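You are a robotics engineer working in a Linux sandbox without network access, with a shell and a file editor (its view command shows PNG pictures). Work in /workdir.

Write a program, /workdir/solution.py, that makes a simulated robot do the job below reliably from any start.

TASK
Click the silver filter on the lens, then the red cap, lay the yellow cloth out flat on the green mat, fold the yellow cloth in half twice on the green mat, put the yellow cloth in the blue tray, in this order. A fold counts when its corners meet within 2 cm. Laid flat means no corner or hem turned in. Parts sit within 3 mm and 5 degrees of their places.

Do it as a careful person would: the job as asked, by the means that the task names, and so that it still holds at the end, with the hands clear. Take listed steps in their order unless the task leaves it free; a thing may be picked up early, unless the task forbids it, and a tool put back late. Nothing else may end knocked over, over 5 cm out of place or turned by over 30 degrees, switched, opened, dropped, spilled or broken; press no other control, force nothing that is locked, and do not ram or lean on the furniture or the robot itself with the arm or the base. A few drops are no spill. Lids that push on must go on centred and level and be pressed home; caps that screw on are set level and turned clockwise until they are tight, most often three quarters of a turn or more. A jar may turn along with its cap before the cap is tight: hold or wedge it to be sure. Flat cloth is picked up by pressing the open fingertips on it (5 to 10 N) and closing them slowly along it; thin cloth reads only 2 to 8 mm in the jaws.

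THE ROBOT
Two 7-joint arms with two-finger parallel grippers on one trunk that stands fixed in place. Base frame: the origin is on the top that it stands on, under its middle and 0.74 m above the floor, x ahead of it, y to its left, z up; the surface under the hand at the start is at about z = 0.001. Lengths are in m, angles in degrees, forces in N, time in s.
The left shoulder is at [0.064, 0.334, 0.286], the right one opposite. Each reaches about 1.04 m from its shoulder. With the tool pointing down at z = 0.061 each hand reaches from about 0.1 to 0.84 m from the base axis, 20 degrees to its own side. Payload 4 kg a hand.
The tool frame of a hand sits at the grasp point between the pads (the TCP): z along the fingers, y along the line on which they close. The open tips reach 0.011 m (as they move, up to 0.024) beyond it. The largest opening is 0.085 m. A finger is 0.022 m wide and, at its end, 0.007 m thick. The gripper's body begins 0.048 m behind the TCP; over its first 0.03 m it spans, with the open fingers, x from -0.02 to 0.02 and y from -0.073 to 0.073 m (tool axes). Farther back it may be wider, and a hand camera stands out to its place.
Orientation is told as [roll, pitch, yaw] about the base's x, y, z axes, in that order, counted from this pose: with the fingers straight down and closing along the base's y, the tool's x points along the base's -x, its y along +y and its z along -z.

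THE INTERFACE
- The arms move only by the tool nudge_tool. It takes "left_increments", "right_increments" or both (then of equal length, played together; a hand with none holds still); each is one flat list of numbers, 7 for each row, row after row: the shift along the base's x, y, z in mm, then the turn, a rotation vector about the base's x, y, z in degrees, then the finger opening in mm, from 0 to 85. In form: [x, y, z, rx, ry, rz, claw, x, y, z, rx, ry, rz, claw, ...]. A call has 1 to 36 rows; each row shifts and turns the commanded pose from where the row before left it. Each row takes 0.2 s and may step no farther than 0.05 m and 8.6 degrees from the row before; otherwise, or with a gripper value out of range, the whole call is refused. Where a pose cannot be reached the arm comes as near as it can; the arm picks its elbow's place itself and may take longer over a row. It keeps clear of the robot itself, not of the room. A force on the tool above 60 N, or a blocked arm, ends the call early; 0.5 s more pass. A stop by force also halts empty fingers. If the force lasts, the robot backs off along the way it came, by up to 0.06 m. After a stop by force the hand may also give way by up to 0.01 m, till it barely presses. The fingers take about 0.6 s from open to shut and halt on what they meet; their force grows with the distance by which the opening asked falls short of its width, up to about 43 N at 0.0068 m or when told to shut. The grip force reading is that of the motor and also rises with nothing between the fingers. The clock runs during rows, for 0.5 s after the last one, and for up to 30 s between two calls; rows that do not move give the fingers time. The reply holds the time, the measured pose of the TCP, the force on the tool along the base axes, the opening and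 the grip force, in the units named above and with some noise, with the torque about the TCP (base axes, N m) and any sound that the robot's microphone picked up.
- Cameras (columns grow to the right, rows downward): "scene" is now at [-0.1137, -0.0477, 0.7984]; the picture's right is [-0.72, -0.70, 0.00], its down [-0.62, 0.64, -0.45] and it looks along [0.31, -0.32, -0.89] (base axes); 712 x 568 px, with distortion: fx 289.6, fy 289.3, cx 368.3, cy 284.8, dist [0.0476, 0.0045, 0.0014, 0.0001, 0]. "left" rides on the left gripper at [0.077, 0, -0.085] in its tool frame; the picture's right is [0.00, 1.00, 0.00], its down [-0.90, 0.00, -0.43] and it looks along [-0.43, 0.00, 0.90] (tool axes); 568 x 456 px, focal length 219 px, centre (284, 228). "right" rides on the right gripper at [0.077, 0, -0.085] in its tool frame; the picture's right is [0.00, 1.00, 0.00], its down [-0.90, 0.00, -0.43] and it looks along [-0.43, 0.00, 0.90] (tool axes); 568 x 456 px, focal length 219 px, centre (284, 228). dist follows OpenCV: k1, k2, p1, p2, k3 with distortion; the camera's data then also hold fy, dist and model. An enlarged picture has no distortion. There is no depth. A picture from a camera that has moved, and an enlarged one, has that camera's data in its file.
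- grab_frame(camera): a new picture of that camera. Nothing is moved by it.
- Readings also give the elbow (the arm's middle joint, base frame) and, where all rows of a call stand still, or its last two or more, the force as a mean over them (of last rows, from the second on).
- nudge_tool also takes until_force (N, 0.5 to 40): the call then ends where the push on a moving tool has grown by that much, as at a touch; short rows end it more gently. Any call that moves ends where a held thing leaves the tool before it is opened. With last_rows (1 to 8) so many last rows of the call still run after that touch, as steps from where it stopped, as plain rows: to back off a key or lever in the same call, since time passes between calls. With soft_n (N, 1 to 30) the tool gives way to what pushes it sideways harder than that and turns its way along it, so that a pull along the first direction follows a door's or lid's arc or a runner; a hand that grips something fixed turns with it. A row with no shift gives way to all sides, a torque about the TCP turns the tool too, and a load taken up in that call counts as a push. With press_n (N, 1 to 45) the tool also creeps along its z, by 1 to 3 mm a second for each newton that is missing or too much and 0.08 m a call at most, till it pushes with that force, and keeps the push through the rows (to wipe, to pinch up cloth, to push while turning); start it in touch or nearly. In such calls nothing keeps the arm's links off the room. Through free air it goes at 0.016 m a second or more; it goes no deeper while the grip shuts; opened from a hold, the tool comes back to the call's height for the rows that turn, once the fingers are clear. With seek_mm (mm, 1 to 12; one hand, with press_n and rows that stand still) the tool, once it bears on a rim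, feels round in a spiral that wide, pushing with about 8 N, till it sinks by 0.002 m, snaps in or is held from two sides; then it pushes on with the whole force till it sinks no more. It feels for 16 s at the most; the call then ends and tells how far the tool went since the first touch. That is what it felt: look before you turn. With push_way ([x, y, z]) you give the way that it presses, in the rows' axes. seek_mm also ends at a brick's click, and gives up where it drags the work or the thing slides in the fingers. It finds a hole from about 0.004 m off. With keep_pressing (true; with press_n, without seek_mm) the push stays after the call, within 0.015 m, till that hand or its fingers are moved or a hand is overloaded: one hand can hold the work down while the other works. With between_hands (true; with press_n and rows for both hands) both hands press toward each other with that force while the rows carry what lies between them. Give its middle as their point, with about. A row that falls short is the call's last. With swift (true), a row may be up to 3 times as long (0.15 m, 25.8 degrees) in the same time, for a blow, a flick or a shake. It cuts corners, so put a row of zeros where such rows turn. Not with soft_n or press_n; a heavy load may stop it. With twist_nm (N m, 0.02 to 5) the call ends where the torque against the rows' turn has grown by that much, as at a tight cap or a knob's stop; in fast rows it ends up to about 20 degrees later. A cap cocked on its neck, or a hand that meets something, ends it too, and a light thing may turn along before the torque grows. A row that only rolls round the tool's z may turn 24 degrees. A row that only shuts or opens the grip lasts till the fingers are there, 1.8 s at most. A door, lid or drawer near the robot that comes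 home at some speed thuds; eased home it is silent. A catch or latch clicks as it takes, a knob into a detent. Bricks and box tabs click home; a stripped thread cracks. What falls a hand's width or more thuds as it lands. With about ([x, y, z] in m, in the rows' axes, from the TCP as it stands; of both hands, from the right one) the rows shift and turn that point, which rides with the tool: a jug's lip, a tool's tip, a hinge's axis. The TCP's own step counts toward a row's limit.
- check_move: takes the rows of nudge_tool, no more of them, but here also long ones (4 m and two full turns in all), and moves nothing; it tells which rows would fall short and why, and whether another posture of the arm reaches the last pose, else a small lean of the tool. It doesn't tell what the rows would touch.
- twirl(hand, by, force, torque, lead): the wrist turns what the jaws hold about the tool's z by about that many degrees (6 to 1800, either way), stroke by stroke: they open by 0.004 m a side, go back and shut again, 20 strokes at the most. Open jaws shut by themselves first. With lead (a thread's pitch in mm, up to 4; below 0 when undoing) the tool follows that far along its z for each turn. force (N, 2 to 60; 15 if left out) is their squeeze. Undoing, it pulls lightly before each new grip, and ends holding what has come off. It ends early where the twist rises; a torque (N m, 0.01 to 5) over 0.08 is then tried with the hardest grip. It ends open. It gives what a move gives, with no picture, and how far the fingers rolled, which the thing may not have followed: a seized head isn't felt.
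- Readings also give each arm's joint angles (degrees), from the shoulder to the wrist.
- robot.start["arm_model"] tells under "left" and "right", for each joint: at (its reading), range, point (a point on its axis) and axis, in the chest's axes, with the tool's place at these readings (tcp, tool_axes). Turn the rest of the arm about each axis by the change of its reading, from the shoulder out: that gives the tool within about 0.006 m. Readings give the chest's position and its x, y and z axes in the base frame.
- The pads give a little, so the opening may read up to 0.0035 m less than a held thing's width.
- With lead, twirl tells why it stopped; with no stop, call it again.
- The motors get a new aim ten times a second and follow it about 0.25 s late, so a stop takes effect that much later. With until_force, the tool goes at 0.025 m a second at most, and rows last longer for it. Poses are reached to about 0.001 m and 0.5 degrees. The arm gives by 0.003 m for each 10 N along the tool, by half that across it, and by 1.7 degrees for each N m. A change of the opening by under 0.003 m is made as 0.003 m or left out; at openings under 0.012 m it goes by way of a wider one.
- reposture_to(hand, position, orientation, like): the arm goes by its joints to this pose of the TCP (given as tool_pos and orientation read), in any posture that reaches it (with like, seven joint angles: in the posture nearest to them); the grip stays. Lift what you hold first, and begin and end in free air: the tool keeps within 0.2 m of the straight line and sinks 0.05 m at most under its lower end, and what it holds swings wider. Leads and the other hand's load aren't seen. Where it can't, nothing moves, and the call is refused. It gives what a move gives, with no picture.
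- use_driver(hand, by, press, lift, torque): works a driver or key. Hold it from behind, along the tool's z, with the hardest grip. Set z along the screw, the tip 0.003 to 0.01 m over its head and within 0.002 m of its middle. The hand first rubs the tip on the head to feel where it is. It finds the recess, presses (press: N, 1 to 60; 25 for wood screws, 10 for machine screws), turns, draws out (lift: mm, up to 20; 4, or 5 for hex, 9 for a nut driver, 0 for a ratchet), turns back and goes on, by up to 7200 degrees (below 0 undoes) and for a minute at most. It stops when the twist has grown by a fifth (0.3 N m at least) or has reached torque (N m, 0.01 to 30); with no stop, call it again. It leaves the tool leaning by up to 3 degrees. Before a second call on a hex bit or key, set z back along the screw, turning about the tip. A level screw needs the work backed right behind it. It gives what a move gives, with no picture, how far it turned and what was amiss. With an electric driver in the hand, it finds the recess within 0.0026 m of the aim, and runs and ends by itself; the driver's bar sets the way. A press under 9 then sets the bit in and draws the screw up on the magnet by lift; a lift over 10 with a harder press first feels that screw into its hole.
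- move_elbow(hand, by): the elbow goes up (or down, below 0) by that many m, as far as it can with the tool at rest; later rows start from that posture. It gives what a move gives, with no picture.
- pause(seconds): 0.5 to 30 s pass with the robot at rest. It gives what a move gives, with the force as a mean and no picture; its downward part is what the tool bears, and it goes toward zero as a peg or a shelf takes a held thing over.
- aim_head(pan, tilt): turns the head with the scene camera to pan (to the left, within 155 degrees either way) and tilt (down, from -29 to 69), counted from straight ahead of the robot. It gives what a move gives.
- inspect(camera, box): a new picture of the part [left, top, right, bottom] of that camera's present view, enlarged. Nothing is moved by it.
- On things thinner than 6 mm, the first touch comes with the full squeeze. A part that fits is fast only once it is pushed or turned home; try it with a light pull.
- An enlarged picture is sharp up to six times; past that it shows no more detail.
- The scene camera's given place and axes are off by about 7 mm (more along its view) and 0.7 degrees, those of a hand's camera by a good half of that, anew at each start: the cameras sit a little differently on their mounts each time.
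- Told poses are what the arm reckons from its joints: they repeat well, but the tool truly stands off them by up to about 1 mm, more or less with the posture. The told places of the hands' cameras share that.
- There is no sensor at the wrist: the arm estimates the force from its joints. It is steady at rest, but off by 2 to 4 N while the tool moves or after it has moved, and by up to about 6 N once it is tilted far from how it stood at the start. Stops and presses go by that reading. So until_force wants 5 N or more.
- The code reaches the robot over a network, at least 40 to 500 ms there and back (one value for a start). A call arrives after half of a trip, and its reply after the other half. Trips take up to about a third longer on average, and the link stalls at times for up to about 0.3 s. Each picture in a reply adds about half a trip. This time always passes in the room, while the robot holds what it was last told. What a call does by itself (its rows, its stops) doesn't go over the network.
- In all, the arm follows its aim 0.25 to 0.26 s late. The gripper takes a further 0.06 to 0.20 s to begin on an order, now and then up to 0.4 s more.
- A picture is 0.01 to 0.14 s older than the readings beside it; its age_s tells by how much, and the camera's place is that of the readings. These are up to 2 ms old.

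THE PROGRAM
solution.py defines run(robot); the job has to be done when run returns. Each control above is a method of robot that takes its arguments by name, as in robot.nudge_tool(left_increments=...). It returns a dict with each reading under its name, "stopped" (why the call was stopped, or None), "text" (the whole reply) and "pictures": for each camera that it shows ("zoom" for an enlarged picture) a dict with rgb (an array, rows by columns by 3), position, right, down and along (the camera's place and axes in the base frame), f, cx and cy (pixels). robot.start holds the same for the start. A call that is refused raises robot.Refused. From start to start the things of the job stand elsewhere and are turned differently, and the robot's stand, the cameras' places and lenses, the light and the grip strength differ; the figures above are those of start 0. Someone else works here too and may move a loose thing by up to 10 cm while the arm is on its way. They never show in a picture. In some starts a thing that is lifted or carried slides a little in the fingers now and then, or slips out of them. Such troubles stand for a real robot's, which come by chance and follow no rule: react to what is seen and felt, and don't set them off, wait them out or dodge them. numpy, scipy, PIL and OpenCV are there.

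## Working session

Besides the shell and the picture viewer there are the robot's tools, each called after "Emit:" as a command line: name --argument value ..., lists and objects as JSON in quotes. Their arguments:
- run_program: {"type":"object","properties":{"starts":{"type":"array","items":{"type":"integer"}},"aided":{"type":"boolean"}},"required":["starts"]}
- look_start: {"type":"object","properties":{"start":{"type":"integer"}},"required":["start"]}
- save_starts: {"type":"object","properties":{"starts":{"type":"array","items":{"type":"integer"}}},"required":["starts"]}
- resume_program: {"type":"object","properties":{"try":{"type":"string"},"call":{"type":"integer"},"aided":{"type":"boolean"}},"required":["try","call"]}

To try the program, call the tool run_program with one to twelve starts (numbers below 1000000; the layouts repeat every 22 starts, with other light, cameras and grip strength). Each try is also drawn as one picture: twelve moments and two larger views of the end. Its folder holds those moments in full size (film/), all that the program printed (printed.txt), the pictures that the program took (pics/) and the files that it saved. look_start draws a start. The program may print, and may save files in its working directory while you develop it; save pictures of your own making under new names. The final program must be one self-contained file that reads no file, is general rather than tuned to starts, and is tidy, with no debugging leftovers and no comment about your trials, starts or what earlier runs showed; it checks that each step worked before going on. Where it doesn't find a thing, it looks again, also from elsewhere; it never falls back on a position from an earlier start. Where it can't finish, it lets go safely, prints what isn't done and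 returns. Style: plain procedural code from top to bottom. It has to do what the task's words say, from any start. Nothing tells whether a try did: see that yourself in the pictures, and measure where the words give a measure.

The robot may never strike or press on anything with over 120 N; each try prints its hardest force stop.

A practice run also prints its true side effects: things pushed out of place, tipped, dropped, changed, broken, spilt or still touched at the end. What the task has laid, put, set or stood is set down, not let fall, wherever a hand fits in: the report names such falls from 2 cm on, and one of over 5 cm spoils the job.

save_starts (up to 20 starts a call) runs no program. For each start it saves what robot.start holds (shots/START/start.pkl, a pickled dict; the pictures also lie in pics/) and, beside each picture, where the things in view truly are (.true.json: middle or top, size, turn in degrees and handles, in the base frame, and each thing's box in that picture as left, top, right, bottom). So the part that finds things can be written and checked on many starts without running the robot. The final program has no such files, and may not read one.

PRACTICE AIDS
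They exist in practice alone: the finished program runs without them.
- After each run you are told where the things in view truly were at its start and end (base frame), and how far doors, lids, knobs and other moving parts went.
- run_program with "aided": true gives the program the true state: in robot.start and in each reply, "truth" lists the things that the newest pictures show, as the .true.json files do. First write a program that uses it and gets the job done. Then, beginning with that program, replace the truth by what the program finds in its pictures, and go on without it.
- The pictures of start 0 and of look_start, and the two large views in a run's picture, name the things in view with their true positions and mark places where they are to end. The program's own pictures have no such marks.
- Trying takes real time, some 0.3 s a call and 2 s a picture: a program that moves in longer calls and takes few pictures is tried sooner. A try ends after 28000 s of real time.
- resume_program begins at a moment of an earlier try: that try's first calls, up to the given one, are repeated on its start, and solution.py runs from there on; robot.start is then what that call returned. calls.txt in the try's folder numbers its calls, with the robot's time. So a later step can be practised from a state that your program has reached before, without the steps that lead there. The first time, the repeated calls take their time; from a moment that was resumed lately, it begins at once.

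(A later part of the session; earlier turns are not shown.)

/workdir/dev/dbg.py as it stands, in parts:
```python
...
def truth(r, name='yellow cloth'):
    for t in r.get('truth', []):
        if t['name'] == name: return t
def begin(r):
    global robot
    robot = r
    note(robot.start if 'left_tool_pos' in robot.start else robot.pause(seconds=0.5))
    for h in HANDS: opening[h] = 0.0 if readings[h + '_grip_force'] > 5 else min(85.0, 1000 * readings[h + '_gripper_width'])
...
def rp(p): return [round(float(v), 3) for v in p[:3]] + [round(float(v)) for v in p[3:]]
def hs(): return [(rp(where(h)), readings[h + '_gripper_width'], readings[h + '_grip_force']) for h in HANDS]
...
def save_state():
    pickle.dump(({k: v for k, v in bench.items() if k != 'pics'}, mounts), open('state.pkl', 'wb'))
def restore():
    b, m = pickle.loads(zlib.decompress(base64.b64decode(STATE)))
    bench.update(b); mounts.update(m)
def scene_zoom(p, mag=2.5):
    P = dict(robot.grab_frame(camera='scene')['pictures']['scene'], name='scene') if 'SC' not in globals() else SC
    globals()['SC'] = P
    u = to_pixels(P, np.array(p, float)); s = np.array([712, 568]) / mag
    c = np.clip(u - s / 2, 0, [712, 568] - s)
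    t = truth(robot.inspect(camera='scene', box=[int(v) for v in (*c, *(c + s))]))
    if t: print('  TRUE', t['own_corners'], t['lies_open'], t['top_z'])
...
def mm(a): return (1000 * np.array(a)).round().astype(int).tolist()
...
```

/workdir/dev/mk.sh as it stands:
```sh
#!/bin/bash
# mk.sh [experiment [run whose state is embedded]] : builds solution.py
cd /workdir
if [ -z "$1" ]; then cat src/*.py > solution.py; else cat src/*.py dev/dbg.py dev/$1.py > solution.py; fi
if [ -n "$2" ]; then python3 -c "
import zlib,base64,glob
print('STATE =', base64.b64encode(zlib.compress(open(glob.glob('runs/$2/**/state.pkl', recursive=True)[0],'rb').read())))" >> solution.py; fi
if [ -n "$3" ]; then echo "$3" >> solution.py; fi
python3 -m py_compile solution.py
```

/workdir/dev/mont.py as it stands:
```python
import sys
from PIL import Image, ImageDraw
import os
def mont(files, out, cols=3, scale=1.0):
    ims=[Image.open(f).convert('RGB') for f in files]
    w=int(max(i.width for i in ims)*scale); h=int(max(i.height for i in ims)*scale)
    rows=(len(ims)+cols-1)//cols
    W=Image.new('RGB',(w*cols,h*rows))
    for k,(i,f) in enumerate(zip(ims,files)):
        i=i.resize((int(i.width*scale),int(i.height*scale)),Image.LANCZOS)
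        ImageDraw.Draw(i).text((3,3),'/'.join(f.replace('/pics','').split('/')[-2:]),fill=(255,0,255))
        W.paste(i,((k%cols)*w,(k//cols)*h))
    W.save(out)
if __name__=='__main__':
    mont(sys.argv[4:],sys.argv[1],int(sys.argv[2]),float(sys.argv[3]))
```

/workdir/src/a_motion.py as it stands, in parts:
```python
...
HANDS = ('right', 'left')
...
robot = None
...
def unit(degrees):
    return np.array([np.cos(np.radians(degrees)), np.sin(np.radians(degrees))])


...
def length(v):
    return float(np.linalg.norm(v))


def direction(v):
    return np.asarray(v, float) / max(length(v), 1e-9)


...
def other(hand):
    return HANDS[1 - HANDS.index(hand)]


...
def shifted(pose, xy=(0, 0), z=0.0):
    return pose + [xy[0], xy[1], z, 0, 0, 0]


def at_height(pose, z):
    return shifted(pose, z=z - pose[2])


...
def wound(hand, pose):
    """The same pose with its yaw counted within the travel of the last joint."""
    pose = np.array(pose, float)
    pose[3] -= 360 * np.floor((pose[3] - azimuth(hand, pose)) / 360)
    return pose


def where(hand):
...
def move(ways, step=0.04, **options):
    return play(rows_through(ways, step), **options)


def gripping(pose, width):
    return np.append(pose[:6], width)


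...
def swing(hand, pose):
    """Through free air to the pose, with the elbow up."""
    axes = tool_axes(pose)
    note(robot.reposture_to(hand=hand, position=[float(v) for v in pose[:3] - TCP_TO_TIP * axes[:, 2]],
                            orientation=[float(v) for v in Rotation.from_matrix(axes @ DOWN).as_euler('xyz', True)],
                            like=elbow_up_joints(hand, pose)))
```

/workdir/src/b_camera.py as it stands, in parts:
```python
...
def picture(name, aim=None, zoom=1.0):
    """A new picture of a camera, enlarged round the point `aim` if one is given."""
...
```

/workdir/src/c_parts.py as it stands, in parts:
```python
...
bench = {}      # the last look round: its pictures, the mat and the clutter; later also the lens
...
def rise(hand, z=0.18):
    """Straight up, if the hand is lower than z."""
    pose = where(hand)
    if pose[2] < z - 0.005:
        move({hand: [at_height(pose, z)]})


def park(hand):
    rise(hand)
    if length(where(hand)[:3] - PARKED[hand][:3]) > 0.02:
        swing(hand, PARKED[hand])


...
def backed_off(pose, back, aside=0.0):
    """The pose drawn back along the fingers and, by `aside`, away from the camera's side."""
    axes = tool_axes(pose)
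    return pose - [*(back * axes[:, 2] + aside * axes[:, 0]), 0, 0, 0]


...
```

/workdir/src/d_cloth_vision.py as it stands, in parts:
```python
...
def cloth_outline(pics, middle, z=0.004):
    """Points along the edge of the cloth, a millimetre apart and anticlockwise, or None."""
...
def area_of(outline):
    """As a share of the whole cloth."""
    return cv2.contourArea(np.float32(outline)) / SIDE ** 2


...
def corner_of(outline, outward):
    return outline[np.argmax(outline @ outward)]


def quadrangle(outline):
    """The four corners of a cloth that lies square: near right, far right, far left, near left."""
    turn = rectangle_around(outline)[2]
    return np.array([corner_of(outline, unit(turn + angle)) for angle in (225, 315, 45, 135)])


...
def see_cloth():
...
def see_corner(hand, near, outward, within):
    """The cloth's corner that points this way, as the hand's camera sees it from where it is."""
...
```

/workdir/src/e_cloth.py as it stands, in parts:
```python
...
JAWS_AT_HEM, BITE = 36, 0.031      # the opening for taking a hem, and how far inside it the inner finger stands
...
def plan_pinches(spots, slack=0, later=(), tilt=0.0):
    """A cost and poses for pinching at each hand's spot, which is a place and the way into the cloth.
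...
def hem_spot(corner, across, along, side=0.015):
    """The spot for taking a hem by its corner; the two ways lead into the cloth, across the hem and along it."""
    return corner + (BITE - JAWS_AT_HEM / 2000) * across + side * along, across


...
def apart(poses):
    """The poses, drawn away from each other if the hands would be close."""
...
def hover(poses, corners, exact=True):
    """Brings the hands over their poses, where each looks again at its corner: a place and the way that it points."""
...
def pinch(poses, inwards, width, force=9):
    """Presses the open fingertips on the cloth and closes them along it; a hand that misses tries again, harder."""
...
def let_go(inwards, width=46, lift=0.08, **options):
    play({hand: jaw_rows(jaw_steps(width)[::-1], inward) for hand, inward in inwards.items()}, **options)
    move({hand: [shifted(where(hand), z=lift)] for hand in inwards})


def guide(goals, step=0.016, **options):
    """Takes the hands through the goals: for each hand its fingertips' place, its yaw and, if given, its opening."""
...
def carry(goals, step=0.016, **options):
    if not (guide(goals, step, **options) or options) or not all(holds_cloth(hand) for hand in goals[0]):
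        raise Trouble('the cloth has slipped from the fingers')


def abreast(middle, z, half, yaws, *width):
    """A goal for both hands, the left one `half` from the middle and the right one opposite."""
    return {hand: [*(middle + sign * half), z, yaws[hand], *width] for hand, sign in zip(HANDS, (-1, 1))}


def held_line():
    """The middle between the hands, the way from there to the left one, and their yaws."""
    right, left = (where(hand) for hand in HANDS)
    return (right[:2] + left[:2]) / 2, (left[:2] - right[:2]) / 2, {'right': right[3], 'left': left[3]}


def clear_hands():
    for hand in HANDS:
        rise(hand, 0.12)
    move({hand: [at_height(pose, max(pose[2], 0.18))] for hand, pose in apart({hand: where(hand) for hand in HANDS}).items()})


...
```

View /workdir/my/m.png

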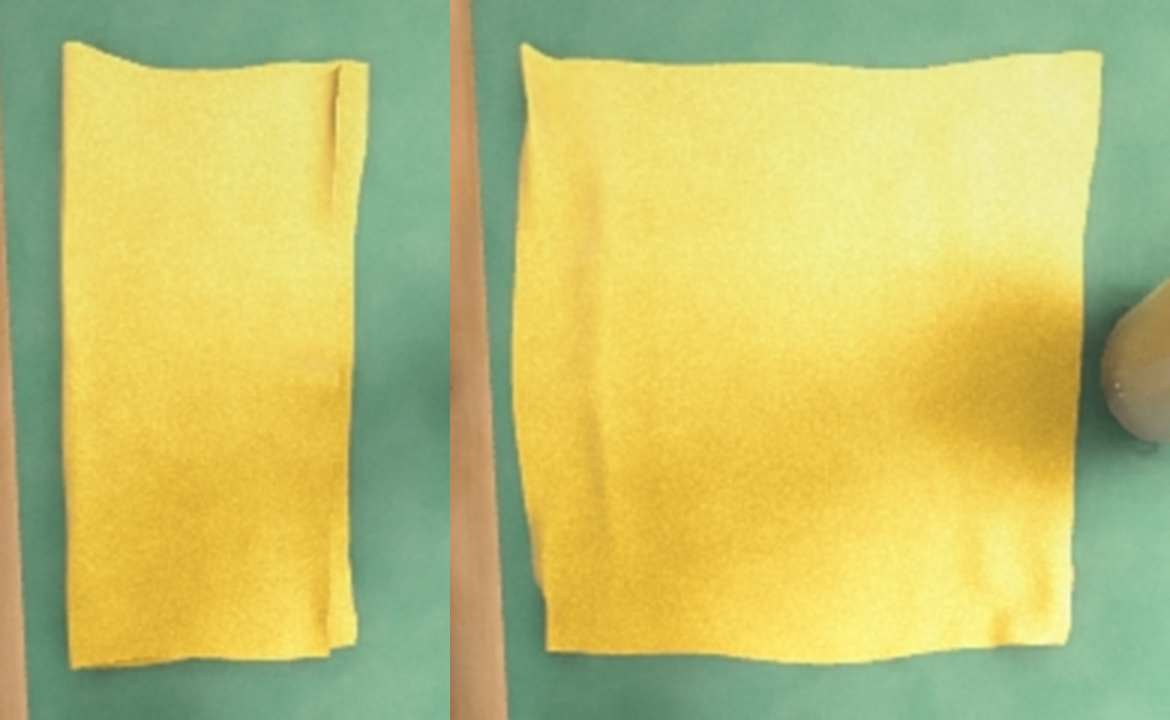

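```bash
cd /workdir && cat > dev/q8.py <<'E'
def tcs(tag=''):
    t = truth(robot.grab_frame(camera='scene'))
    print('  TRUE', tag, t and str(mm(t['own_corners'])).replace(' ', ''), t and t['lies_open'])
def box_corner(outline, near, a, b, within):
    pts = outline[np.linalg.norm(outline - near, axis=1) < within]
    return np.linalg.solve(np.array([a, b]), [(pts @ a).min(), (pts @ b).min()])
def fold(outline, times):
    corners = quadrangle(outline)
    order = (1, 2, 0, 3) if times == 1 else (3, 2, 0, 1) if bench['tray'][1] < bench['lane'] else (1, 0, 2, 3)
    held, ends = (dict(zip(HANDS, corners[list(pair)])) for pair in (order[:2], order[2:]))
    way = direction(sum(ends.values()) - sum(held.values()))
    along = {hand: direction(held[other(hand)] - held[hand]) for hand in HANDS}
    spots = {hand: hem_spot(held[hand], way, along[hand], SIDEOFF) for hand in HANDS}
    landing = {hand: [*(spots[hand][0] + 0.16 * way), 0.012, 0] for hand in HANDS}
    cost, poses = plan_pinches(spots, 0, [landing], tilt=3 * (times - 1))
    print('held', mm(list(held.values())), 'spots', mm([s[0] for s in spots.values()]))
    poses = hover(poses, {hand: (held[hand], -way - along[hand]) for hand in HANDS})
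    pinch(poses, dict.fromkeys(HANDS, way), JAWS_AT_HEM, 8 + times)
    print('poses', [rp(p) for p in poses.values()], hs()); tcs('pinched')
    def targets(expected, within):
        return {hand: see_corner(hand, expected[hand], way - along[hand], within) for hand in HANDS}
    middle, half, yaws = held_line()
    carry([abreast(middle - 0.025 * way, 0.23 + 0.005 * times, half, yaws)], 0.02)
    ends = targets({hand: held[hand] + 0.18 * way for hand in HANDS}, 0.06)
    print('ends', mm(list(ends.values()))); tcs('up')
    carry([abreast(sum(ends.values()) / 2 - 0.175 * way, 0.13, half, yaws)], 0.02)
    ends = targets(ends, 0.04)
    print('ends', mm(list(ends.values())), hs()); tcs('mid')
    middle, half = sum(ends.values()) / 2, direction(ends['left'] - ends['right']) * length(half)
    landing, low = middle - M * way, 0.006 + 0.005 * times
    carry([abreast(landing - 0.1 * way, 0.112, half, yaws), abreast(landing, low, half, yaws)])
    print(hs()); tcs('landed')
    for h in HANDS: picture(h, where(h)[:3], 4)
    for ahead, z, width in SWEEP:
        guide([abreast(landing + ahead * way, z, half, yaws, width)], 0.009)
        tcs(str((ahead, z, width)))
        for h in HANDS: picture(h, where(h)[:3], 4)
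    clear_hands(); tcs('end')
def run(r):
    begin(r); restore()
    O = see_cloth(); tcs('start')
    fold(O, TIMES)
    O = see_cloth(); Q = quadrangle(O); print(area_of(O), mm(Q))
E
dev/mk.sh q8 055_start18 "TIMES=1; SIDEOFF=0.016; M=0.038; SWEEP=[(0.004,0.011,12),(0.012,0.011,24),(0.03,0.011,24),(0.042,0.009,24),(0.042,0.05,24)]"
```

```text
(no output)
```

Emit:
resume_program --try "runs/055_start18" --call 108 --aided true

```text
start 18: the program ran to its end; ended at 440 s after 55 calls; force stops 0; side effects: none; picture: runs/056_start18/film.png
truly, at the start (base frame, m): zoom lens middle [0.27, 0.001, 0.033], turned -32.0 degrees; silver filter middle [0.131, 0.046, 0.011], turned -63.0 degrees; red cap middle [0.123, -0.033, 0.007], turned 92.0 degrees; yellow cloth middle [0.273, -0.311, 0.012], its own corners [[0.165, -0.428, 0.015], [0.347, -0.512, 0.003], [0.32, -0.197, 0.003], [0.274, -0.104, 0.01]], 43% lying open; green mat top [0.228, -0.33, 0.002], turned 90.0 degrees; lens tray top [0.137, -0.74, 0.004], turned -87.0 degrees; white stock carton middle [0.558, -0.5, 0.038], turned -84.0 degrees; white stock carton middle [0.57, -0.578, 0.038], turned -93.0 degrees; white stock carton middle [0.563, -0.14, 0.03], turned -86.0 degrees; white stock carton middle [0.558, -0.656, 0.038], turned -88.0 degrees; dusting brush middle [0.548, -0.381, 0.004], turned -65.0 degrees; dust blower middle [0.568, -0.27, 0.063], turned 90.0 degrees; white stock carton middle [0.57, -0.734, 0.038], turned -99.0 degrees
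truly, at the end (base frame, m): zoom lens middle [0.27, 0.001, 0.033], turned -32.0 degrees; silver filter middle [0.131, 0.046, 0.011], turned -63.0 degrees; red cap middle [0.123, -0.033, 0.007], turned 92.0 degrees; yellow cloth middle [0.363, -0.327, 0.005], its own corners [[0.265, -0.503, 0.006], [0.296, -0.49, 0.015], [0.29, -0.152, 0.014], [0.274, -0.158, 0.003]], 51% lying open; green mat top [0.228, -0.33, 0.002], turned 90.0 degrees; lens tray top [0.137, -0.74, 0.004], turned -87.0 degrees; wiring chart middle [0.517, 0.415, 0.133], turned -90.0 degrees; white stock carton middle [0.558, -0.5, 0.038], turned -84.0 degrees; blue patch plug middle [0.138, 0.195, 0.008], turned -25.0 degrees; dusting brush middle [0.548, -0.381, 0.004], turned -65.0 degrees; dust blower middle [0.568, -0.27, 0.063], turned 90.0 degrees; green patch plug middle [0.103, 0.22, 0.008], turned -25.0 degrees; white stock carton middle [0.57, -0.578, 0.038], turned -93.0 degrees; yellow patch plug middle [0.068, 0.175, 0.008], turned -25.0 degrees
  TRUE start [[115,-508,6],[457,-504,3],[459,-157,4],[123,-158,3]] 0.98
held [[459, -508], [460, -156]] spots [[446, -492], [447, -172]]
poses [[0.442, -0.497, 0.002, 270, 0, 0], [0.447, -0.176, 0.002, 270, 0, 0]] [([0.426, -0.498, 0.004, 271, 0, 0], 0.0024, 23.6), ([0.432, -0.177, 0.004, 270, 0, 0], 0.0049, 5.7)]
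  TRUE pinched [[118,-510,6],[426,-504,3],[434,-158,5],[124,-156,3]] 0.9
ends [[262, -506], [281, -156]]
  TRUE up [[263,-502,6],[449,-503,230],[454,-157,230],[281,-157,3]] 0.53
ends [[263, -505], [280, -157]] [([0.443, -0.491, 0.13, 270, 0, 0], 0.0024, 24.1), ([0.449, -0.17, 0.13, 270, 0, 0], 0.0024, 23.6)]
  TRUE mid [[265,-503,6],[444,-497,130],[450,-151,131],[281,-156,3]] 0.57
[([0.302, -0.491, 0.011, 271, 0, 0], 0.0024, 23.7), ([0.318, -0.17, 0.011, 270, 0, 0], 0.0024, 23.5)]
  TRUE landed [[265,-503,7],[302,-497,10],[318,-151,13],[278,-157,3]] 0.5
  TRUE (0.004, 0.011, 12) [[265,-503,7],[304,-496,10],[318,-153,13],[278,-157,3]] 0.5
  TRUE (0.012, 0.011, 24) [[265,-503,6],[304,-494,10],[298,-153,23],[275,-159,3]] 0.5
  TRUE (0.03, 0.011, 24) [[265,-503,6],[290,-486,7],[293,-153,20],[275,-158,3]] 0.5
  TRUE (0.042, 0.009, 24) [[265,-503,6],[288,-484,10],[287,-152,10],[274,-157,3]] 0.5
  TRUE (0.042, 0.05, 24) [[265,-503,6],[296,-490,15],[290,-152,14],[274,-158,3]] 0.51
  TRUE end [[265,-503,6],[296,-490,15],[290,-152,14],[274,-158,3]] 0.51
0.5271850037635273 [[265, -503], [443, -509], [457, -146], [277, -156]]
```

```bash
cd /workdir && ls runs/056_start18/pics/*.png | tr '\n' ' '; python3 - <<'E'
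import glob,subprocess
F=sorted(glob.glob('/workdir/runs/056_start18/pics/*zoom.png'))[-12:]
F=F[0::2]+F[1::2]
subprocess.run(['python3','dev/mont.py','my/m.png','6','0.45']+F)
E
```

```text
runs/056_start18/pics/138_scene.png runs/056_start18/pics/140_right.png runs/056_start18/pics/142_right.png runs/056_start18/pics/143_scene.png runs/056_start18/pics/148_zoom.png runs/056_start18/pics/149_zoom.png runs/056_start18/pics/152_scene.png runs/056_start18/pics/154_zoom.png runs/056_start18/pics/155_zoom.png runs/056_start18/pics/156_scene.png runs/056_start18/pics/158_zoom.png runs/056_start18/pics/159_zoom.png runs/056_start18/pics/160_scene.png runs/056_start18/pics/162_scene.png runs/056_start18/pics/163_zoom.png runs/056_start18/pics/164_zoom.png runs/056_start18/pics/166_scene.png runs/056_start18/pics/167_zoom.png runs/056_start18/pics/168_zoom.png runs/056_start18/pics/170_scene.png runs/056_start18/pics/171_zoom.png runs/056_start18/pics/172_zoom.png runs/056_start18/pics/174_scene.png runs/056_start18/pics/175_zoom.png runs/056_start18/pics/176_zoom.png runs/056_start18/pics/178_scene.png runs/056_start18/pics/179_zoom.png runs/056_start18/pics/180_zoom.png runs/056_start18/pics/182_scene.png runs/056_start18/pics/183_zoom.png runs/056_start18/pics/184_zoom.png runs/056_start18/pics/188_scene.png runs/056_start18/pics/193_right.png runs/056_start18/pics/195_right.png 
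```

View /workdir/my/m.png

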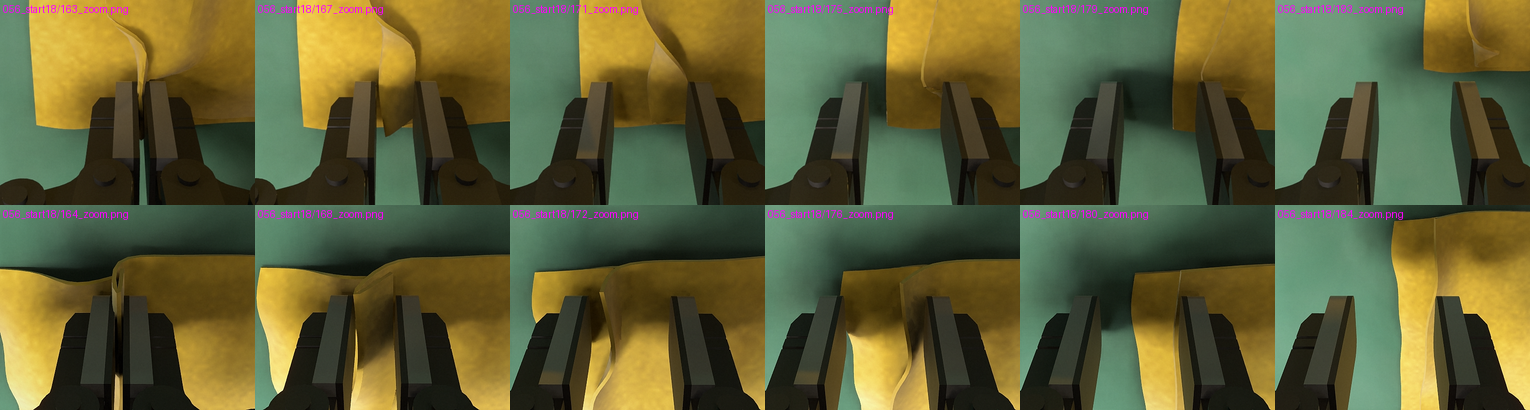

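```bash
cd /workdir && cat >> dev/dbg.py <<'E'
def tcs(tag=''):
    t = truth(robot.grab_frame(camera='scene'))
    print('  TRUE', tag, t and str(mm(t['own_corners'])).replace(' ', ''), t and t['lies_open'])
E
cat > dev/q9.py <<'E'
def see_corners(hand, corners, within):
    outline = cloth_outline([picture(hand)], corners[0][0])
    found = []
    for near, outward in corners:
        gaps = np.linalg.norm(outline - near, axis=1)
        found.append(corner_of(outline[gaps < within + 0.02], outward))
    return np.array(found)
def fold(outline, times):
    corners = quadrangle(outline)
    pairs = ((0, 1), (3, 2)) if times == 1 else ((0, 3), (1, 2))
    sides = {hand: corners[list(pair)] for hand, pair in zip(HANDS, pairs)}
    way = direction(sum(b - a for a, b in sides.values()))
    along = {hand: direction(sides[other(hand)].mean(axis=0) - sides[hand].mean(axis=0)) for hand in HANDS}
    spots = {hand: (sides[hand].mean(axis=0) + INSET * along[hand], way) for hand in HANDS}
    cost, poses = plan_pinches(spots, 0, [{hand: [*(spots[hand][0] + 0.16 * way), 0.012, 0] for hand in HANDS}])
    print(cost, 'sides', mm(list(sides.values())), [rp(p) for p in poses.values()])
    park('left')
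    for hand, pose in apart({hand: backed_off(pose, 0.17) for hand, pose in poses.items()}).items():
        rise(hand); swing(hand, pose)
    move({hand: [gripping(backed_off(pose, 0.12), 85)] for hand, pose in poses.items()})
    seen = {hand: see_corners(hand, [(sides[hand][0], -way - along[hand]), (sides[hand][1], way - along[hand])], 0.015) for hand in HANDS}
    print('seen', mm(list(seen.values())))
    poses = {hand: shifted(poses[hand], (seen[hand] - sides[hand]).mean(axis=0)) for hand in HANDS}
    still = dict.fromkeys(HANDS, np.zeros(2))
    pinch(poses, still, JW, FORCE)
    print(hs()); tcs('pinched')
    middle, half, yaws = held_line()
    for ahead, z in TRACK:
        carry([abreast(middle + ahead * way, z, half, yaws)]); tcs(str((ahead, z)))
        if z > 0.15: scene_zoom([*(middle + ahead * way), 0.1], 3)
    print(hs())
    landing = middle + ahead * way
    guide([abreast(landing + ahead * way, z, half, yaws, width) for ahead, z, width in SWEEP], 0.009)
    clear_hands(); tcs('end')
def run(r):
    begin(r); restore()
    O = see_cloth(); tcs('start')
    fold(O, TIMES)
    O = see_cloth(); Q = quadrangle(O); print(area_of(O), mm(Q)); save_state()
E
dev/mk.sh q9 055_start18 "TIMES=1; INSET=0.016; JW=42; FORCE=9; TRACK=[(0,0.19),(-0.05,0.19),(0,0.15),(0.1,0.06),(0.14,0.008)]; SWEEP=[(0.002,0.008,12),(0.01,0.008,24),(0.028,0.011,24),(0.028,0.05,24)]"
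```

```text
(no output)
```

Emit:
resume_program --try "runs/055_start18" --call 108 --aided true

```text
start 18: the program ran to its end; ended at 414 s after 37 calls; force stops 0; side effects: none; picture: runs/057_start18/film.png
truly, at the start (base frame, m): zoom lens middle [0.27, 0.001, 0.033], turned -32.0 degrees; silver filter middle [0.131, 0.046, 0.011], turned -63.0 degrees; red cap middle [0.123, -0.033, 0.007], turned 92.0 degrees; yellow cloth middle [0.273, -0.311, 0.012], its own corners [[0.165, -0.428, 0.015], [0.347, -0.512, 0.003], [0.32, -0.197, 0.003], [0.274, -0.104, 0.01]], 43% lying open; green mat top [0.228, -0.33, 0.002], turned 90.0 degrees; lens tray top [0.137, -0.74, 0.004], turned -87.0 degrees; white stock carton middle [0.558, -0.5, 0.038], turned -84.0 degrees; white stock carton middle [0.57, -0.578, 0.038], turned -93.0 degrees; white stock carton middle [0.563, -0.14, 0.03], turned -86.0 degrees; white stock carton middle [0.558, -0.656, 0.038], turned -88.0 degrees; dusting brush middle [0.548, -0.381, 0.004], turned -65.0 degrees; dust blower middle [0.568, -0.27, 0.063], turned 90.0 degrees; white stock carton middle [0.57, -0.734, 0.038], turned -99.0 degrees
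truly, at the end (base frame, m): zoom lens middle [0.27, 0.001, 0.033], turned -32.0 degrees; silver filter middle [0.131, 0.046, 0.011], turned -63.0 degrees; red cap middle [0.123, -0.033, 0.007], turned 92.0 degrees; yellow cloth middle [0.36, -0.33, 0.005], its own corners [[0.269, -0.516, 0.007], [0.274, -0.5, 0.004], [0.305, -0.147, 0.008], [0.271, -0.161, 0.003]], 52% lying open; green mat top [0.228, -0.33, 0.002], turned 90.0 degrees; lens tray top [0.137, -0.74, 0.004], turned -87.0 degrees; wiring chart middle [0.517, 0.415, 0.133], turned -90.0 degrees; white stock carton middle [0.558, -0.5, 0.038], turned -84.0 degrees; blue patch plug middle [0.138, 0.195, 0.008], turned -25.0 degrees; dusting brush middle [0.548, -0.381, 0.004], turned -65.0 degrees; dust blower middle [0.568, -0.27, 0.063], turned 90.0 degrees; green patch plug middle [0.103, 0.22, 0.008], turned -25.0 degrees; white stock carton middle [0.57, -0.578, 0.038], turned -93.0 degrees; yellow patch plug middle [0.068, 0.175, 0.008], turned -25.0 degrees
  TRUE start [[115,-508,6],[457,-504,3],[459,-157,4],[123,-158,3]] 0.98
0.0050296628206000435 sides [[[113, -508], [457, -509]], [[123, -157], [461, -157]]] [[0.285, -0.493, 0.002, 270, 0, 0], [0.292, -0.173, 0.002, 90, 0, 0]]
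seen [[[112, -510], [464, -514]], [[137, -153], [465, -152]]]
[([0.29, -0.497, 0.004, 270, 0, 0], 0.0041, 4.3), ([0.303, -0.17, 0.004, 90, 0, 0], 0.0024, 23.5)]
  TRUE pinched [[132,-512,6],[451,-510,3],[450,-152,3],[135,-158,3]] 0.91
  TRUE (0, 0.19) [[278,-518,24],[283,-502,26],[286,-146,40],[292,-165,12]] 0.09
  TRUE [[0.277, -0.517, 0.024], [0.284, -0.502, 0.026], [0.3, -0.146, 0.039], [0.307, -0.166, 0.012]] 0.09 0.199
  TRUE (-0.05, 0.19) [[231,-517,27],[238,-501,29],[255,-145,45],[262,-166,18]] 0.09
  TRUE [[0.231, -0.518, 0.027], [0.238, -0.501, 0.029], [0.25, -0.145, 0.045], [0.255, -0.165, 0.018]] 0.09 0.203
  TRUE (0, 0.15) [[266,-520,3],[271,-502,3],[304,-146,6],[266,-167,7]] 0.16
  TRUE (0.1, 0.06) [[267,-518,6],[273,-502,3],[306,-146,7],[264,-167,3]] 0.42
  TRUE (0.14, 0.008) [[268,-516,6],[274,-500,3],[305,-147,9],[270,-161,3]] 0.51
[([0.431, -0.497, 0.008, 270, 0, 0], 0.0024, 23.6), ([0.444, -0.169, 0.009, 90, 0, 0], 0.0024, 23.1)]
  TRUE end [[269,-516,7],[274,-500,4],[305,-147,8],[271,-161,3]] 0.52
0.5423443524935075 [[267, -515], [447, -509], [461, -150], [271, -161]]
```

```bash
cd /workdir && python3 - <<'E'
s=open('dev/q9.py').read()
a=s.index("    seen = {hand"); b=s.index("    still = ")
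s=s[:a]+s[b:]
s=s.replace("""    fold(O, TIMES)
    O = see_cloth(); Q = quadrangle(O); print(area_of(O), mm(Q)); save_state()""","""    for times in TIMES:
        fold(O, times)
        O = see_cloth(); Q = quadrangle(O); print(area_of(O), mm(Q)); save_state()""")
s=s.replace("if z > 0.15: scene_zoom([*(middle + ahead * way), 0.1], 3)","if ahead == 0 and z > 0.18: scene_zoom([*(middle + ahead * way), 0.1], 3); [picture(h) for h in HANDS]")
open('dev/q9.py','w').write(s)
E
dev/mk.sh q9 055_start18 "TIMES=(1,2); INSET=0.016; JW=42; FORCE=9; TRACK=[(0,0.19),(-0.05,0.19),(0,0.15),(0.1,0.06),(0.14,0.008)]; SWEEP=[(0.002,0.008,12),(0.01,0.008,24),(0.028,0.011,24),(0.028,0.05,24)]"
```

```text
(no output)
```

Emit:
resume_program --try "runs/055_start18" --call 108 --aided true

```text
start 18: the program crashed; ended at 420 s after 38 calls; force stops 0; side effects: none; picture: runs/058_start18/film.png
truly, at the start (base frame, m): zoom lens middle [0.27, 0.001, 0.033], turned -32.0 degrees; silver filter middle [0.131, 0.046, 0.011], turned -63.0 degrees; red cap middle [0.123, -0.033, 0.007], turned 92.0 degrees; yellow cloth middle [0.273, -0.311, 0.012], its own corners [[0.165, -0.428, 0.015], [0.347, -0.512, 0.003], [0.32, -0.197, 0.003], [0.274, -0.104, 0.01]], 43% lying open; green mat top [0.228, -0.33, 0.002], turned 90.0 degrees; lens tray top [0.137, -0.74, 0.004], turned -87.0 degrees; white stock carton middle [0.558, -0.5, 0.038], turned -84.0 degrees; white stock carton middle [0.57, -0.578, 0.038], turned -93.0 degrees; white stock carton middle [0.563, -0.14, 0.03], turned -86.0 degrees; white stock carton middle [0.558, -0.656, 0.038], turned -88.0 degrees; dusting brush middle [0.548, -0.381, 0.004], turned -65.0 degrees; dust blower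 middle [0.568, -0.27, 0.063], turned 90.0 degrees; white stock carton middle [0.57, -0.734, 0.038], turned -99.0 degrees
truly, at the end (base frame, m): zoom lens middle [0.27, 0.001, 0.033], turned -32.0 degrees; silver filter middle [0.131, 0.046, 0.011], turned -63.0 degrees; red cap middle [0.123, -0.033, 0.007], turned 92.0 degrees; yellow cloth middle [0.349, -0.328, 0.005], its own corners [[0.275, -0.515, 0.006], [0.252, -0.497, 0.018], [0.274, -0.14, 0.007], [0.275, -0.16, 0.007]], 53% lying open; green mat top [0.228, -0.33, 0.002], turned 90.0 degrees; wiring chart middle [0.517, 0.415, 0.133], turned -90.0 degrees; blue patch plug middle [0.138, 0.195, 0.008], turned -25.0 degrees; dust blower middle [0.568, -0.27, 0.063], turned 90.0 degrees; green patch plug middle [0.103, 0.22, 0.008], turned -25.0 degrees; dusting brush middle [0.548, -0.381, 0.004], turned -65.0 degrees; white stock carton middle [0.558, -0.5, 0.038], turned -84.0 degrees; yellow patch plug middle [0.068, 0.175, 0.008], turned -25.0 degrees; white stock carton middle [0.563, -0.14, 0.03], turned -86.0 degrees
[[[113, -508], [456, -510]], [[122, -160], [460, -155]]] [[0.285, -0.493, 0.002, 270, 0, 0], [0.291, -0.173, 0.002, 90, 0, 0]]
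[([0.284, -0.493, 0.004, 270, 0, 0], 0.0027, 3.9), ([0.293, -0.176, 0.004, 90, 0, -1], 0.0035, 3.4)]
  TRUE pinched [[135,-514,6],[458,-508,3],[453,-149,3],[140,-158,3]] 0.91
  TRUE (0, 0.19) [[289,-519,39],[295,-503,10],[304,-147,22],[304,-167,27]] 0.09
  TRUE [[0.273, -0.518, 0.039], [0.273, -0.502, 0.01], [0.287, -0.147, 0.022], [0.29, -0.167, 0.026]] 0.08 0.198
  TRUE (-0.05, 0.19) [[224,-518,42],[227,-501,13],[251,-146,30],[251,-166,33]] 0.09
  TRUE (0, 0.15) [[259,-517,8],[245,-500,17],[270,-144,3],[267,-164,8]] 0.16
  TRUE (0.1, 0.06) [[264,-516,7],[247,-499,18],[266,-144,5],[267,-164,6]] 0.44
  TRUE (0.14, 0.008) [[275,-515,6],[252,-497,18],[274,-140,7],[275,-160,8]] 0.51
[([0.423, -0.492, 0.007, 270, 0, 0], 0.0027, 3.6), ([0.434, -0.176, 0.009, 90, 0, 0], 0.0024, 23.9)]
  TRUE end [[275,-515,6],[252,-497,18],[274,-140,7],[275,-160,7]] 0.53
0.5565616589938112 [[250, -497], [438, -506], [450, -148], [274, -141]]
89.45391824444158 sides [[[250, -497], [274, -141]], [[438, -506], [450, -148]]] [[0.278, -0.32, 0.002, 177, -6, 0], [0.428, -0.327, 0.002, 177, 21, -1]]
Traceback (most recent call last):
  File "solution.py", line 1334, in run
    fold(O, times)
    ~~~~^^^^^^^^^^
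  File "solution.py", line 1317, in fold
    rise(hand); swing(hand, pose)
                ~~~~~^^^^^^^^^^^^
  File "solution.py", line 178, in swing
    note(robot.reposture_to(hand=hand, position=[float(v) for v in pose[:3] - TCP_TO_TIP * axes[:, 2]],
         ~~~~~~~~~~~~~~~~~~^^^^^^^^^^^^^^^^^^^^^^^^^^^^^^^^^^^^^^^^^^^^^^^^^^^^^^^^^^^^^^^^^^^^^^^^^^^^
Refused: it found no way there; nothing moved
```

```bash
cd /workdir && tail -4 runs/058_start18/calls.txt && cat > dev/q10.py <<'E'
def run(r):
    begin(r); restore(); tcs('start')
    h = 'right'
    park('left')
    for x, y, yaw, jw, force, lean in TESTS:
        pose = wound(h, [x, y, 0.002, yaw, *(lean * unit(yaw))])
        rise(h); swing(h, at_height(pose, 0.15))
        pinch({h: pose}, {h: np.zeros(2)}, jw, force); print(hs()[0]); tcs('pinched')
        move({h: [at_height(pose, 0.06)]}, 0.016); print(hs()[0]); tcs('lifted'); picture(h, pose[:3], 2); scene_zoom(pose[:3], 5)
        move({h: [at_height(pose, 0.01)]}, 0.016); let_go({h: np.zeros(2)})
E
dev/mk.sh q10 058_start18 "TESTS=[(0.281,-0.325,0,42,9,0)]"
```

```text
142 407.8 s grab_frame
143 411.4 s reposture_to
144 411.8 s grab_frame
145 419.1 s reposture_to
```

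Emit:
resume_program --try "runs/058_start18" --call 144 --aided true

```text
start 18: the program ran to its end; ended at 455 s after 17 calls; force stops 0; side effects: none; picture: runs/059_start18/film.png
truly, at the start (base frame, m): zoom lens middle [0.27, 0.001, 0.033], turned -32.0 degrees; silver filter middle [0.131, 0.046, 0.011], turned -63.0 degrees; red cap middle [0.123, -0.033, 0.007], turned 92.0 degrees; yellow cloth middle [0.273, -0.311, 0.012], its own corners [[0.165, -0.428, 0.015], [0.347, -0.512, 0.003], [0.32, -0.197, 0.003], [0.274, -0.104, 0.01]], 43% lying open; green mat top [0.228, -0.33, 0.002], turned 90.0 degrees; lens tray top [0.137, -0.74, 0.004], turned -87.0 degrees; white stock carton middle [0.558, -0.5, 0.038], turned -84.0 degrees; white stock carton middle [0.57, -0.578, 0.038], turned -93.0 degrees; white stock carton middle [0.563, -0.14, 0.03], turned -86.0 degrees; white stock carton middle [0.558, -0.656, 0.038], turned -88.0 degrees; dusting brush middle [0.548, -0.381, 0.004], turned -65.0 degrees; dust blower middle [0.568, -0.27, 0.063], turned 90.0 degrees; white stock carton middle [0.57, -0.734, 0.038], turned -99.0 degrees
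truly, at the end (base frame, m): zoom lens middle [0.27, 0.001, 0.033], turned -32.0 degrees; silver filter middle [0.131, 0.046, 0.011], turned -63.0 degrees; red cap middle [0.123, -0.033, 0.007], turned 92.0 degrees; yellow cloth middle [0.349, -0.328, 0.005], its own corners [[0.275, -0.515, 0.006], [0.252, -0.497, 0.018], [0.274, -0.14, 0.007], [0.275, -0.16, 0.007]], 53% lying open; green mat top [0.228, -0.33, 0.002], turned 90.0 degrees; lens tray top [0.137, -0.74, 0.004], turned -87.0 degrees; dusting brush middle [0.548, -0.381, 0.004], turned -65.0 degrees; dust blower middle [0.568, -0.27, 0.063], turned 90.0 degrees; white stock carton middle [0.558, -0.5, 0.038], turned -84.0 degrees; white stock carton middle [0.563, -0.14, 0.03], turned -86.0 degrees; wiring chart middle [0.517, 0.415, 0.133], turned -90.0 degrees; white stock carton middle [0.57, -0.578, 0.038], turned -93.0 degrees; blue patch plug middle [0.138, 0.195, 0.008], turned -25.0 degrees; green patch plug middle [0.103, 0.22, 0.008], turned -25.0 degrees; white stock carton middle [0.558, -0.656, 0.038], turned -88.0 degrees; yellow patch plug middle [0.068, 0.175, 0.008], turned -25.0 degrees
  TRUE start [[275,-515,6],[252,-497,18],[274,-140,7],[275,-160,7]] 0.53
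   ! 432.6 ['right hand out of reach, approached as far as the arm can: row 4 (row 4: joint 4 at its end (1 is at the shoulder); short by 0.01 m and 0.0 degrees)']
   ! 436.1 ['right hand out of reach, approached as far as the arm can: row 11 (row 11: joint 4 at its end (1 is at the shoulder); short by 0.0 m and 0.0 degrees)']
   ! 439.7 ['right hand out of reach, approached as far as the arm can: row 9 (row 9: joint 4 at its end (1 is at the shoulder); short by 0.0 m and 0.0 degrees)']
   ! 442.3 ['right hand out of reach, approached as far as the arm can: row 3 (row 3: joint 4 at its end (1 is at the shoulder); short by 0.007 m and 0.0 degrees)']
   ! 444.4 ['right hand out of reach, approached as far as the arm can: row 5 (row 5: joint 4 at its end (1 is at the shoulder); short by 0.0 m and 0.0 degrees)']
([0.284, -0.325, 0.003, 360, -1, 0], 0.0359, 0.0)
  TRUE pinched [[275,-515,6],[252,-497,18],[274,-140,7],[275,-160,7]] 0.53
([0.28, -0.325, 0.06, 360, 0, 0], 0.0, 19.1)
  TRUE lifted [[275,-515,6],[252,-497,18],[274,-140,7],[275,-160,7]] 0.53
  TRUE [[0.275, -0.515, 0.006], [0.252, -0.497, 0.018], [0.274, -0.14, 0.007], [0.275, -0.16, 0.007]] 0.53 0.018
   ! 450.4 ['right hand out of reach, approached as far as the arm can: row 4 (row 4: joint 4 at its end (1 is at the shoulder); short by 0.013 m and 0.0 degrees)']
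```

```bash
cd /workdir; python3 dev/mont.py my/m.png 2 0.8 $(ls runs/059_start18/pics/*zoom.png | tail -2)
```

```text
(no output)
```

View /workdir/my/m.png

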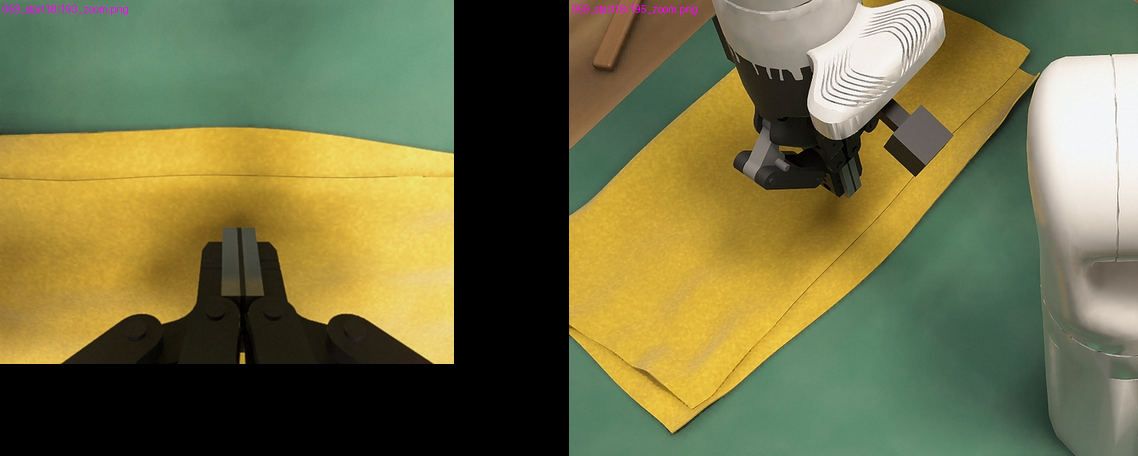

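```bash
cd /workdir && dev/mk.sh q10 058_start18 "TESTS=[(0.292,-0.325,0,42,9,-6)]"
```

```text
(no output)
```

Emit:
resume_program --try "runs/058_start18" --call 144 --aided true

```text
start 18: the program ran to its end; ended at 449 s after 13 calls; force stops 0; side effects: none; picture: runs/060_start18/film.png
truly, at the start (base frame, m): zoom lens middle [0.27, 0.001, 0.033], turned -32.0 degrees; silver filter middle [0.131, 0.046, 0.011], turned -63.0 degrees; red cap middle [0.123, -0.033, 0.007], turned 92.0 degrees; yellow cloth middle [0.273, -0.311, 0.012], its own corners [[0.165, -0.428, 0.015], [0.347, -0.512, 0.003], [0.32, -0.197, 0.003], [0.274, -0.104, 0.01]], 43% lying open; green mat top [0.228, -0.33, 0.002], turned 90.0 degrees; lens tray top [0.137, -0.74, 0.004], turned -87.0 degrees; white stock carton middle [0.558, -0.5, 0.038], turned -84.0 degrees; white stock carton middle [0.57, -0.578, 0.038], turned -93.0 degrees; white stock carton middle [0.563, -0.14, 0.03], turned -86.0 degrees; white stock carton middle [0.558, -0.656, 0.038], turned -88.0 degrees; dusting brush middle [0.548, -0.381, 0.004], turned -65.0 degrees; dust blower middle [0.568, -0.27, 0.063], turned 90.0 degrees; white stock carton middle [0.57, -0.734, 0.038], turned -99.0 degrees
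truly, at the end (base frame, m): zoom lens middle [0.27, 0.001, 0.033], turned -32.0 degrees; silver filter middle [0.131, 0.046, 0.011], turned -63.0 degrees; red cap middle [0.123, -0.033, 0.007], turned 92.0 degrees; yellow cloth middle [0.342, -0.327, 0.006], its own corners [[0.249, -0.483, 0.017], [0.246, -0.49, 0.015], [0.275, -0.142, 0.01], [0.257, -0.195, 0.003]], 50% lying open; green mat top [0.228, -0.33, 0.002], turned 90.0 degrees; lens tray top [0.137, -0.74, 0.004], turned -87.0 degrees; dusting brush middle [0.548, -0.381, 0.004], turned -65.0 degrees; dust blower middle [0.568, -0.27, 0.063], turned 90.0 degrees; white stock carton middle [0.558, -0.5, 0.038], turned -84.0 degrees; white stock carton middle [0.563, -0.14, 0.03], turned -86.0 degrees; wiring chart middle [0.517, 0.415, 0.133], turned -90.0 degrees; white stock carton middle [0.57, -0.578, 0.038], turned -93.0 degrees; blue patch plug middle [0.138, 0.195, 0.008], turned -25.0 degrees; green patch plug middle [0.103, 0.22, 0.008], turned -25.0 degrees; white stock carton middle [0.558, -0.656, 0.038], turned -88.0 degrees; yellow patch plug middle [0.068, 0.175, 0.008], turned -25.0 degrees
  TRUE start [[275,-515,6],[252,-497,18],[274,-140,7],[275,-160,7]] 0.53
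([0.293, -0.325, 0.004, 360, -6, 0], 0.0035, 2.9)
  TRUE pinched [[259,-494,8],[251,-491,18],[274,-142,8],[268,-179,7]] 0.5
([0.292, -0.325, 0.057, 360, -6, 0], 0.0024, 23.8)
  TRUE lifted [[249,-482,17],[246,-489,16],[274,-142,9],[258,-198,3]] 0.49
  TRUE [[0.249, -0.482, 0.017], [0.246, -0.489, 0.016], [0.274, -0.142, 0.009], [0.258, -0.198, 0.003]] 0.49 0.07
```

```bash
cd /workdir; python3 dev/mont.py my/m.png 2 0.8 $(ls runs/060_start18/pics/*zoom.png | tail -2)
```

```text
(no output)
```

View /workdir/my/m.png

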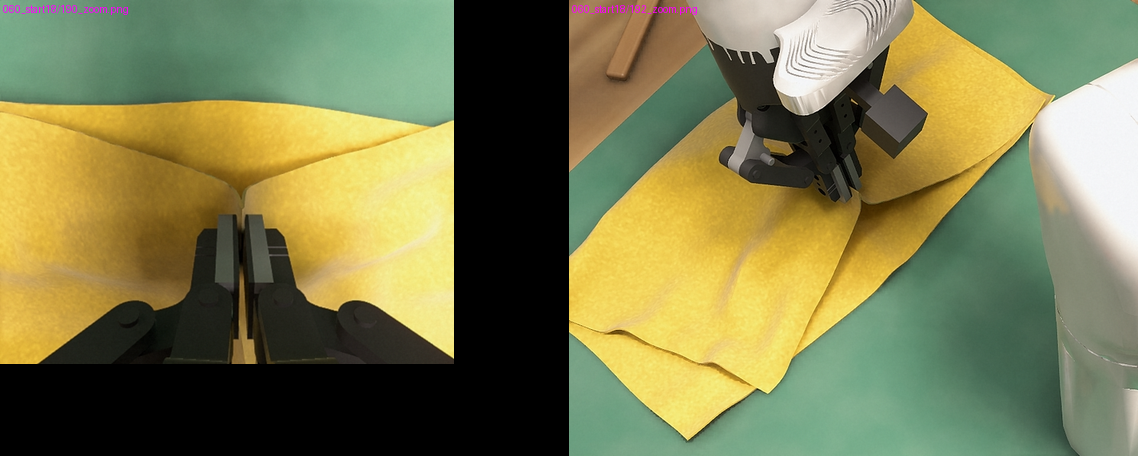

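```bash
cd /workdir && cat > dev/q8.py <<'E'
def fold(outline, times):
    corners = quadrangle(outline)
    order = (1, 2, 0, 3) if times == 1 else (3, 2, 0, 1) if bench['tray'][1] < bench['lane'] else (1, 0, 2, 3)
    held, ends = (dict(zip(HANDS, corners[list(pair)])) for pair in (order[:2], order[2:]))
    way = direction(sum(ends.values()) - sum(held.values()))
    along = {hand: direction(held[other(hand)] - held[hand]) for hand in HANDS}
    spots = {}
    for hand in HANDS:
        p = held[hand] + SIDEOFF * along[hand]
        near = outline[(np.abs((outline - p) @ along[hand]) < 0.011)]
        p = p + ((near - p) @ way).min() * way
        spots[hand] = p + (BITE - JAWS_AT_HEM / 2000) * way, way
    landing = {hand: [*(spots[hand][0] + 0.16 * way), 0.012, 0] for hand in HANDS}
    cost, poses = plan_pinches(spots, 0, [landing], tilt=3 * (times - 1))
    print('held', mm(list(held.values())), 'spots', mm([s[0] for s in spots.values()]))
    poses = hover(poses, {hand: (held[hand], -way - along[hand]) for hand in HANDS}, False)
    pinch(poses, dict.fromkeys(HANDS, way), JAWS_AT_HEM, 8 + times)
    print(hs()); tcs('pinched')
    def targets(expected, within):
        return {hand: see_corner(hand, expected[hand], way - along[hand], within) for hand in HANDS}
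    middle, half, yaws = held_line()
    carry([abreast(middle - 0.025 * way, 0.23 + 0.005 * times, half, yaws)], 0.02)
    ends = targets({hand: held[hand] + 0.18 * way for hand in HANDS}, 0.06)
    tcs('up')
    carry([abreast(sum(ends.values()) / 2 - 0.175 * way, 0.13, half, yaws)], 0.02)
    ends = targets(ends, 0.04)
    print('ends', mm(list(ends.values()))); tcs('mid')
    middle, half = sum(ends.values()) / 2, direction(ends['left'] - ends['right']) * length(half)
    landing, low = middle - M * way, 0.006 + 0.005 * times
    carry([abreast(landing - 0.1 * way, 0.112, half, yaws), abreast(landing, low, half, yaws)])
    print(hs()); tcs('landed')
    for h in HANDS: picture(h, where(h)[:3], 2.5)
    for ahead, z, width in SWEEP:
        guide([abreast(landing + ahead * way, z, half, yaws, width)], 0.009)
        tcs(str((ahead, z, width)))
        for h in HANDS: picture(h, where(h)[:3], 2.5)
    clear_hands()
def run(r):
    begin(r); restore()
    O = see_cloth(); tcs('start')
    fold(O, TIMES)
    O = see_cloth(); Q = quadrangle(O); print(area_of(O), mm(Q)); save_state()
E
cat > dev/zs.sh <<'E'
#!/bin/bash
# zs.sh N cols scale : the last N zoom pictures of the newest run, right hand first
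cd /workdir; python3 - <<P
import glob,subprocess
R=sorted(glob.glob('runs/*'))[-1]
F=sorted(glob.glob(R+'/pics/*zoom.png'))[-$1:]
subprocess.run(['python3','dev/mont.py','my/m.png','$2','$3']+(F[0::2]+F[1::2] if '$4'=='' else F))
P
E
chmod +x dev/zs.sh
dev/mk.sh q8 055_start18 "JAWS_AT_HEM=42; TIMES=1; SIDEOFF=0.06; M=0.032; SWEEP=[(0.004,0.01,12),(0.012,0.01,24),(0.03,0.01,24),(0.042,0.009,24),(0.042,0.05,24)]"
```

```text
(no output)
```

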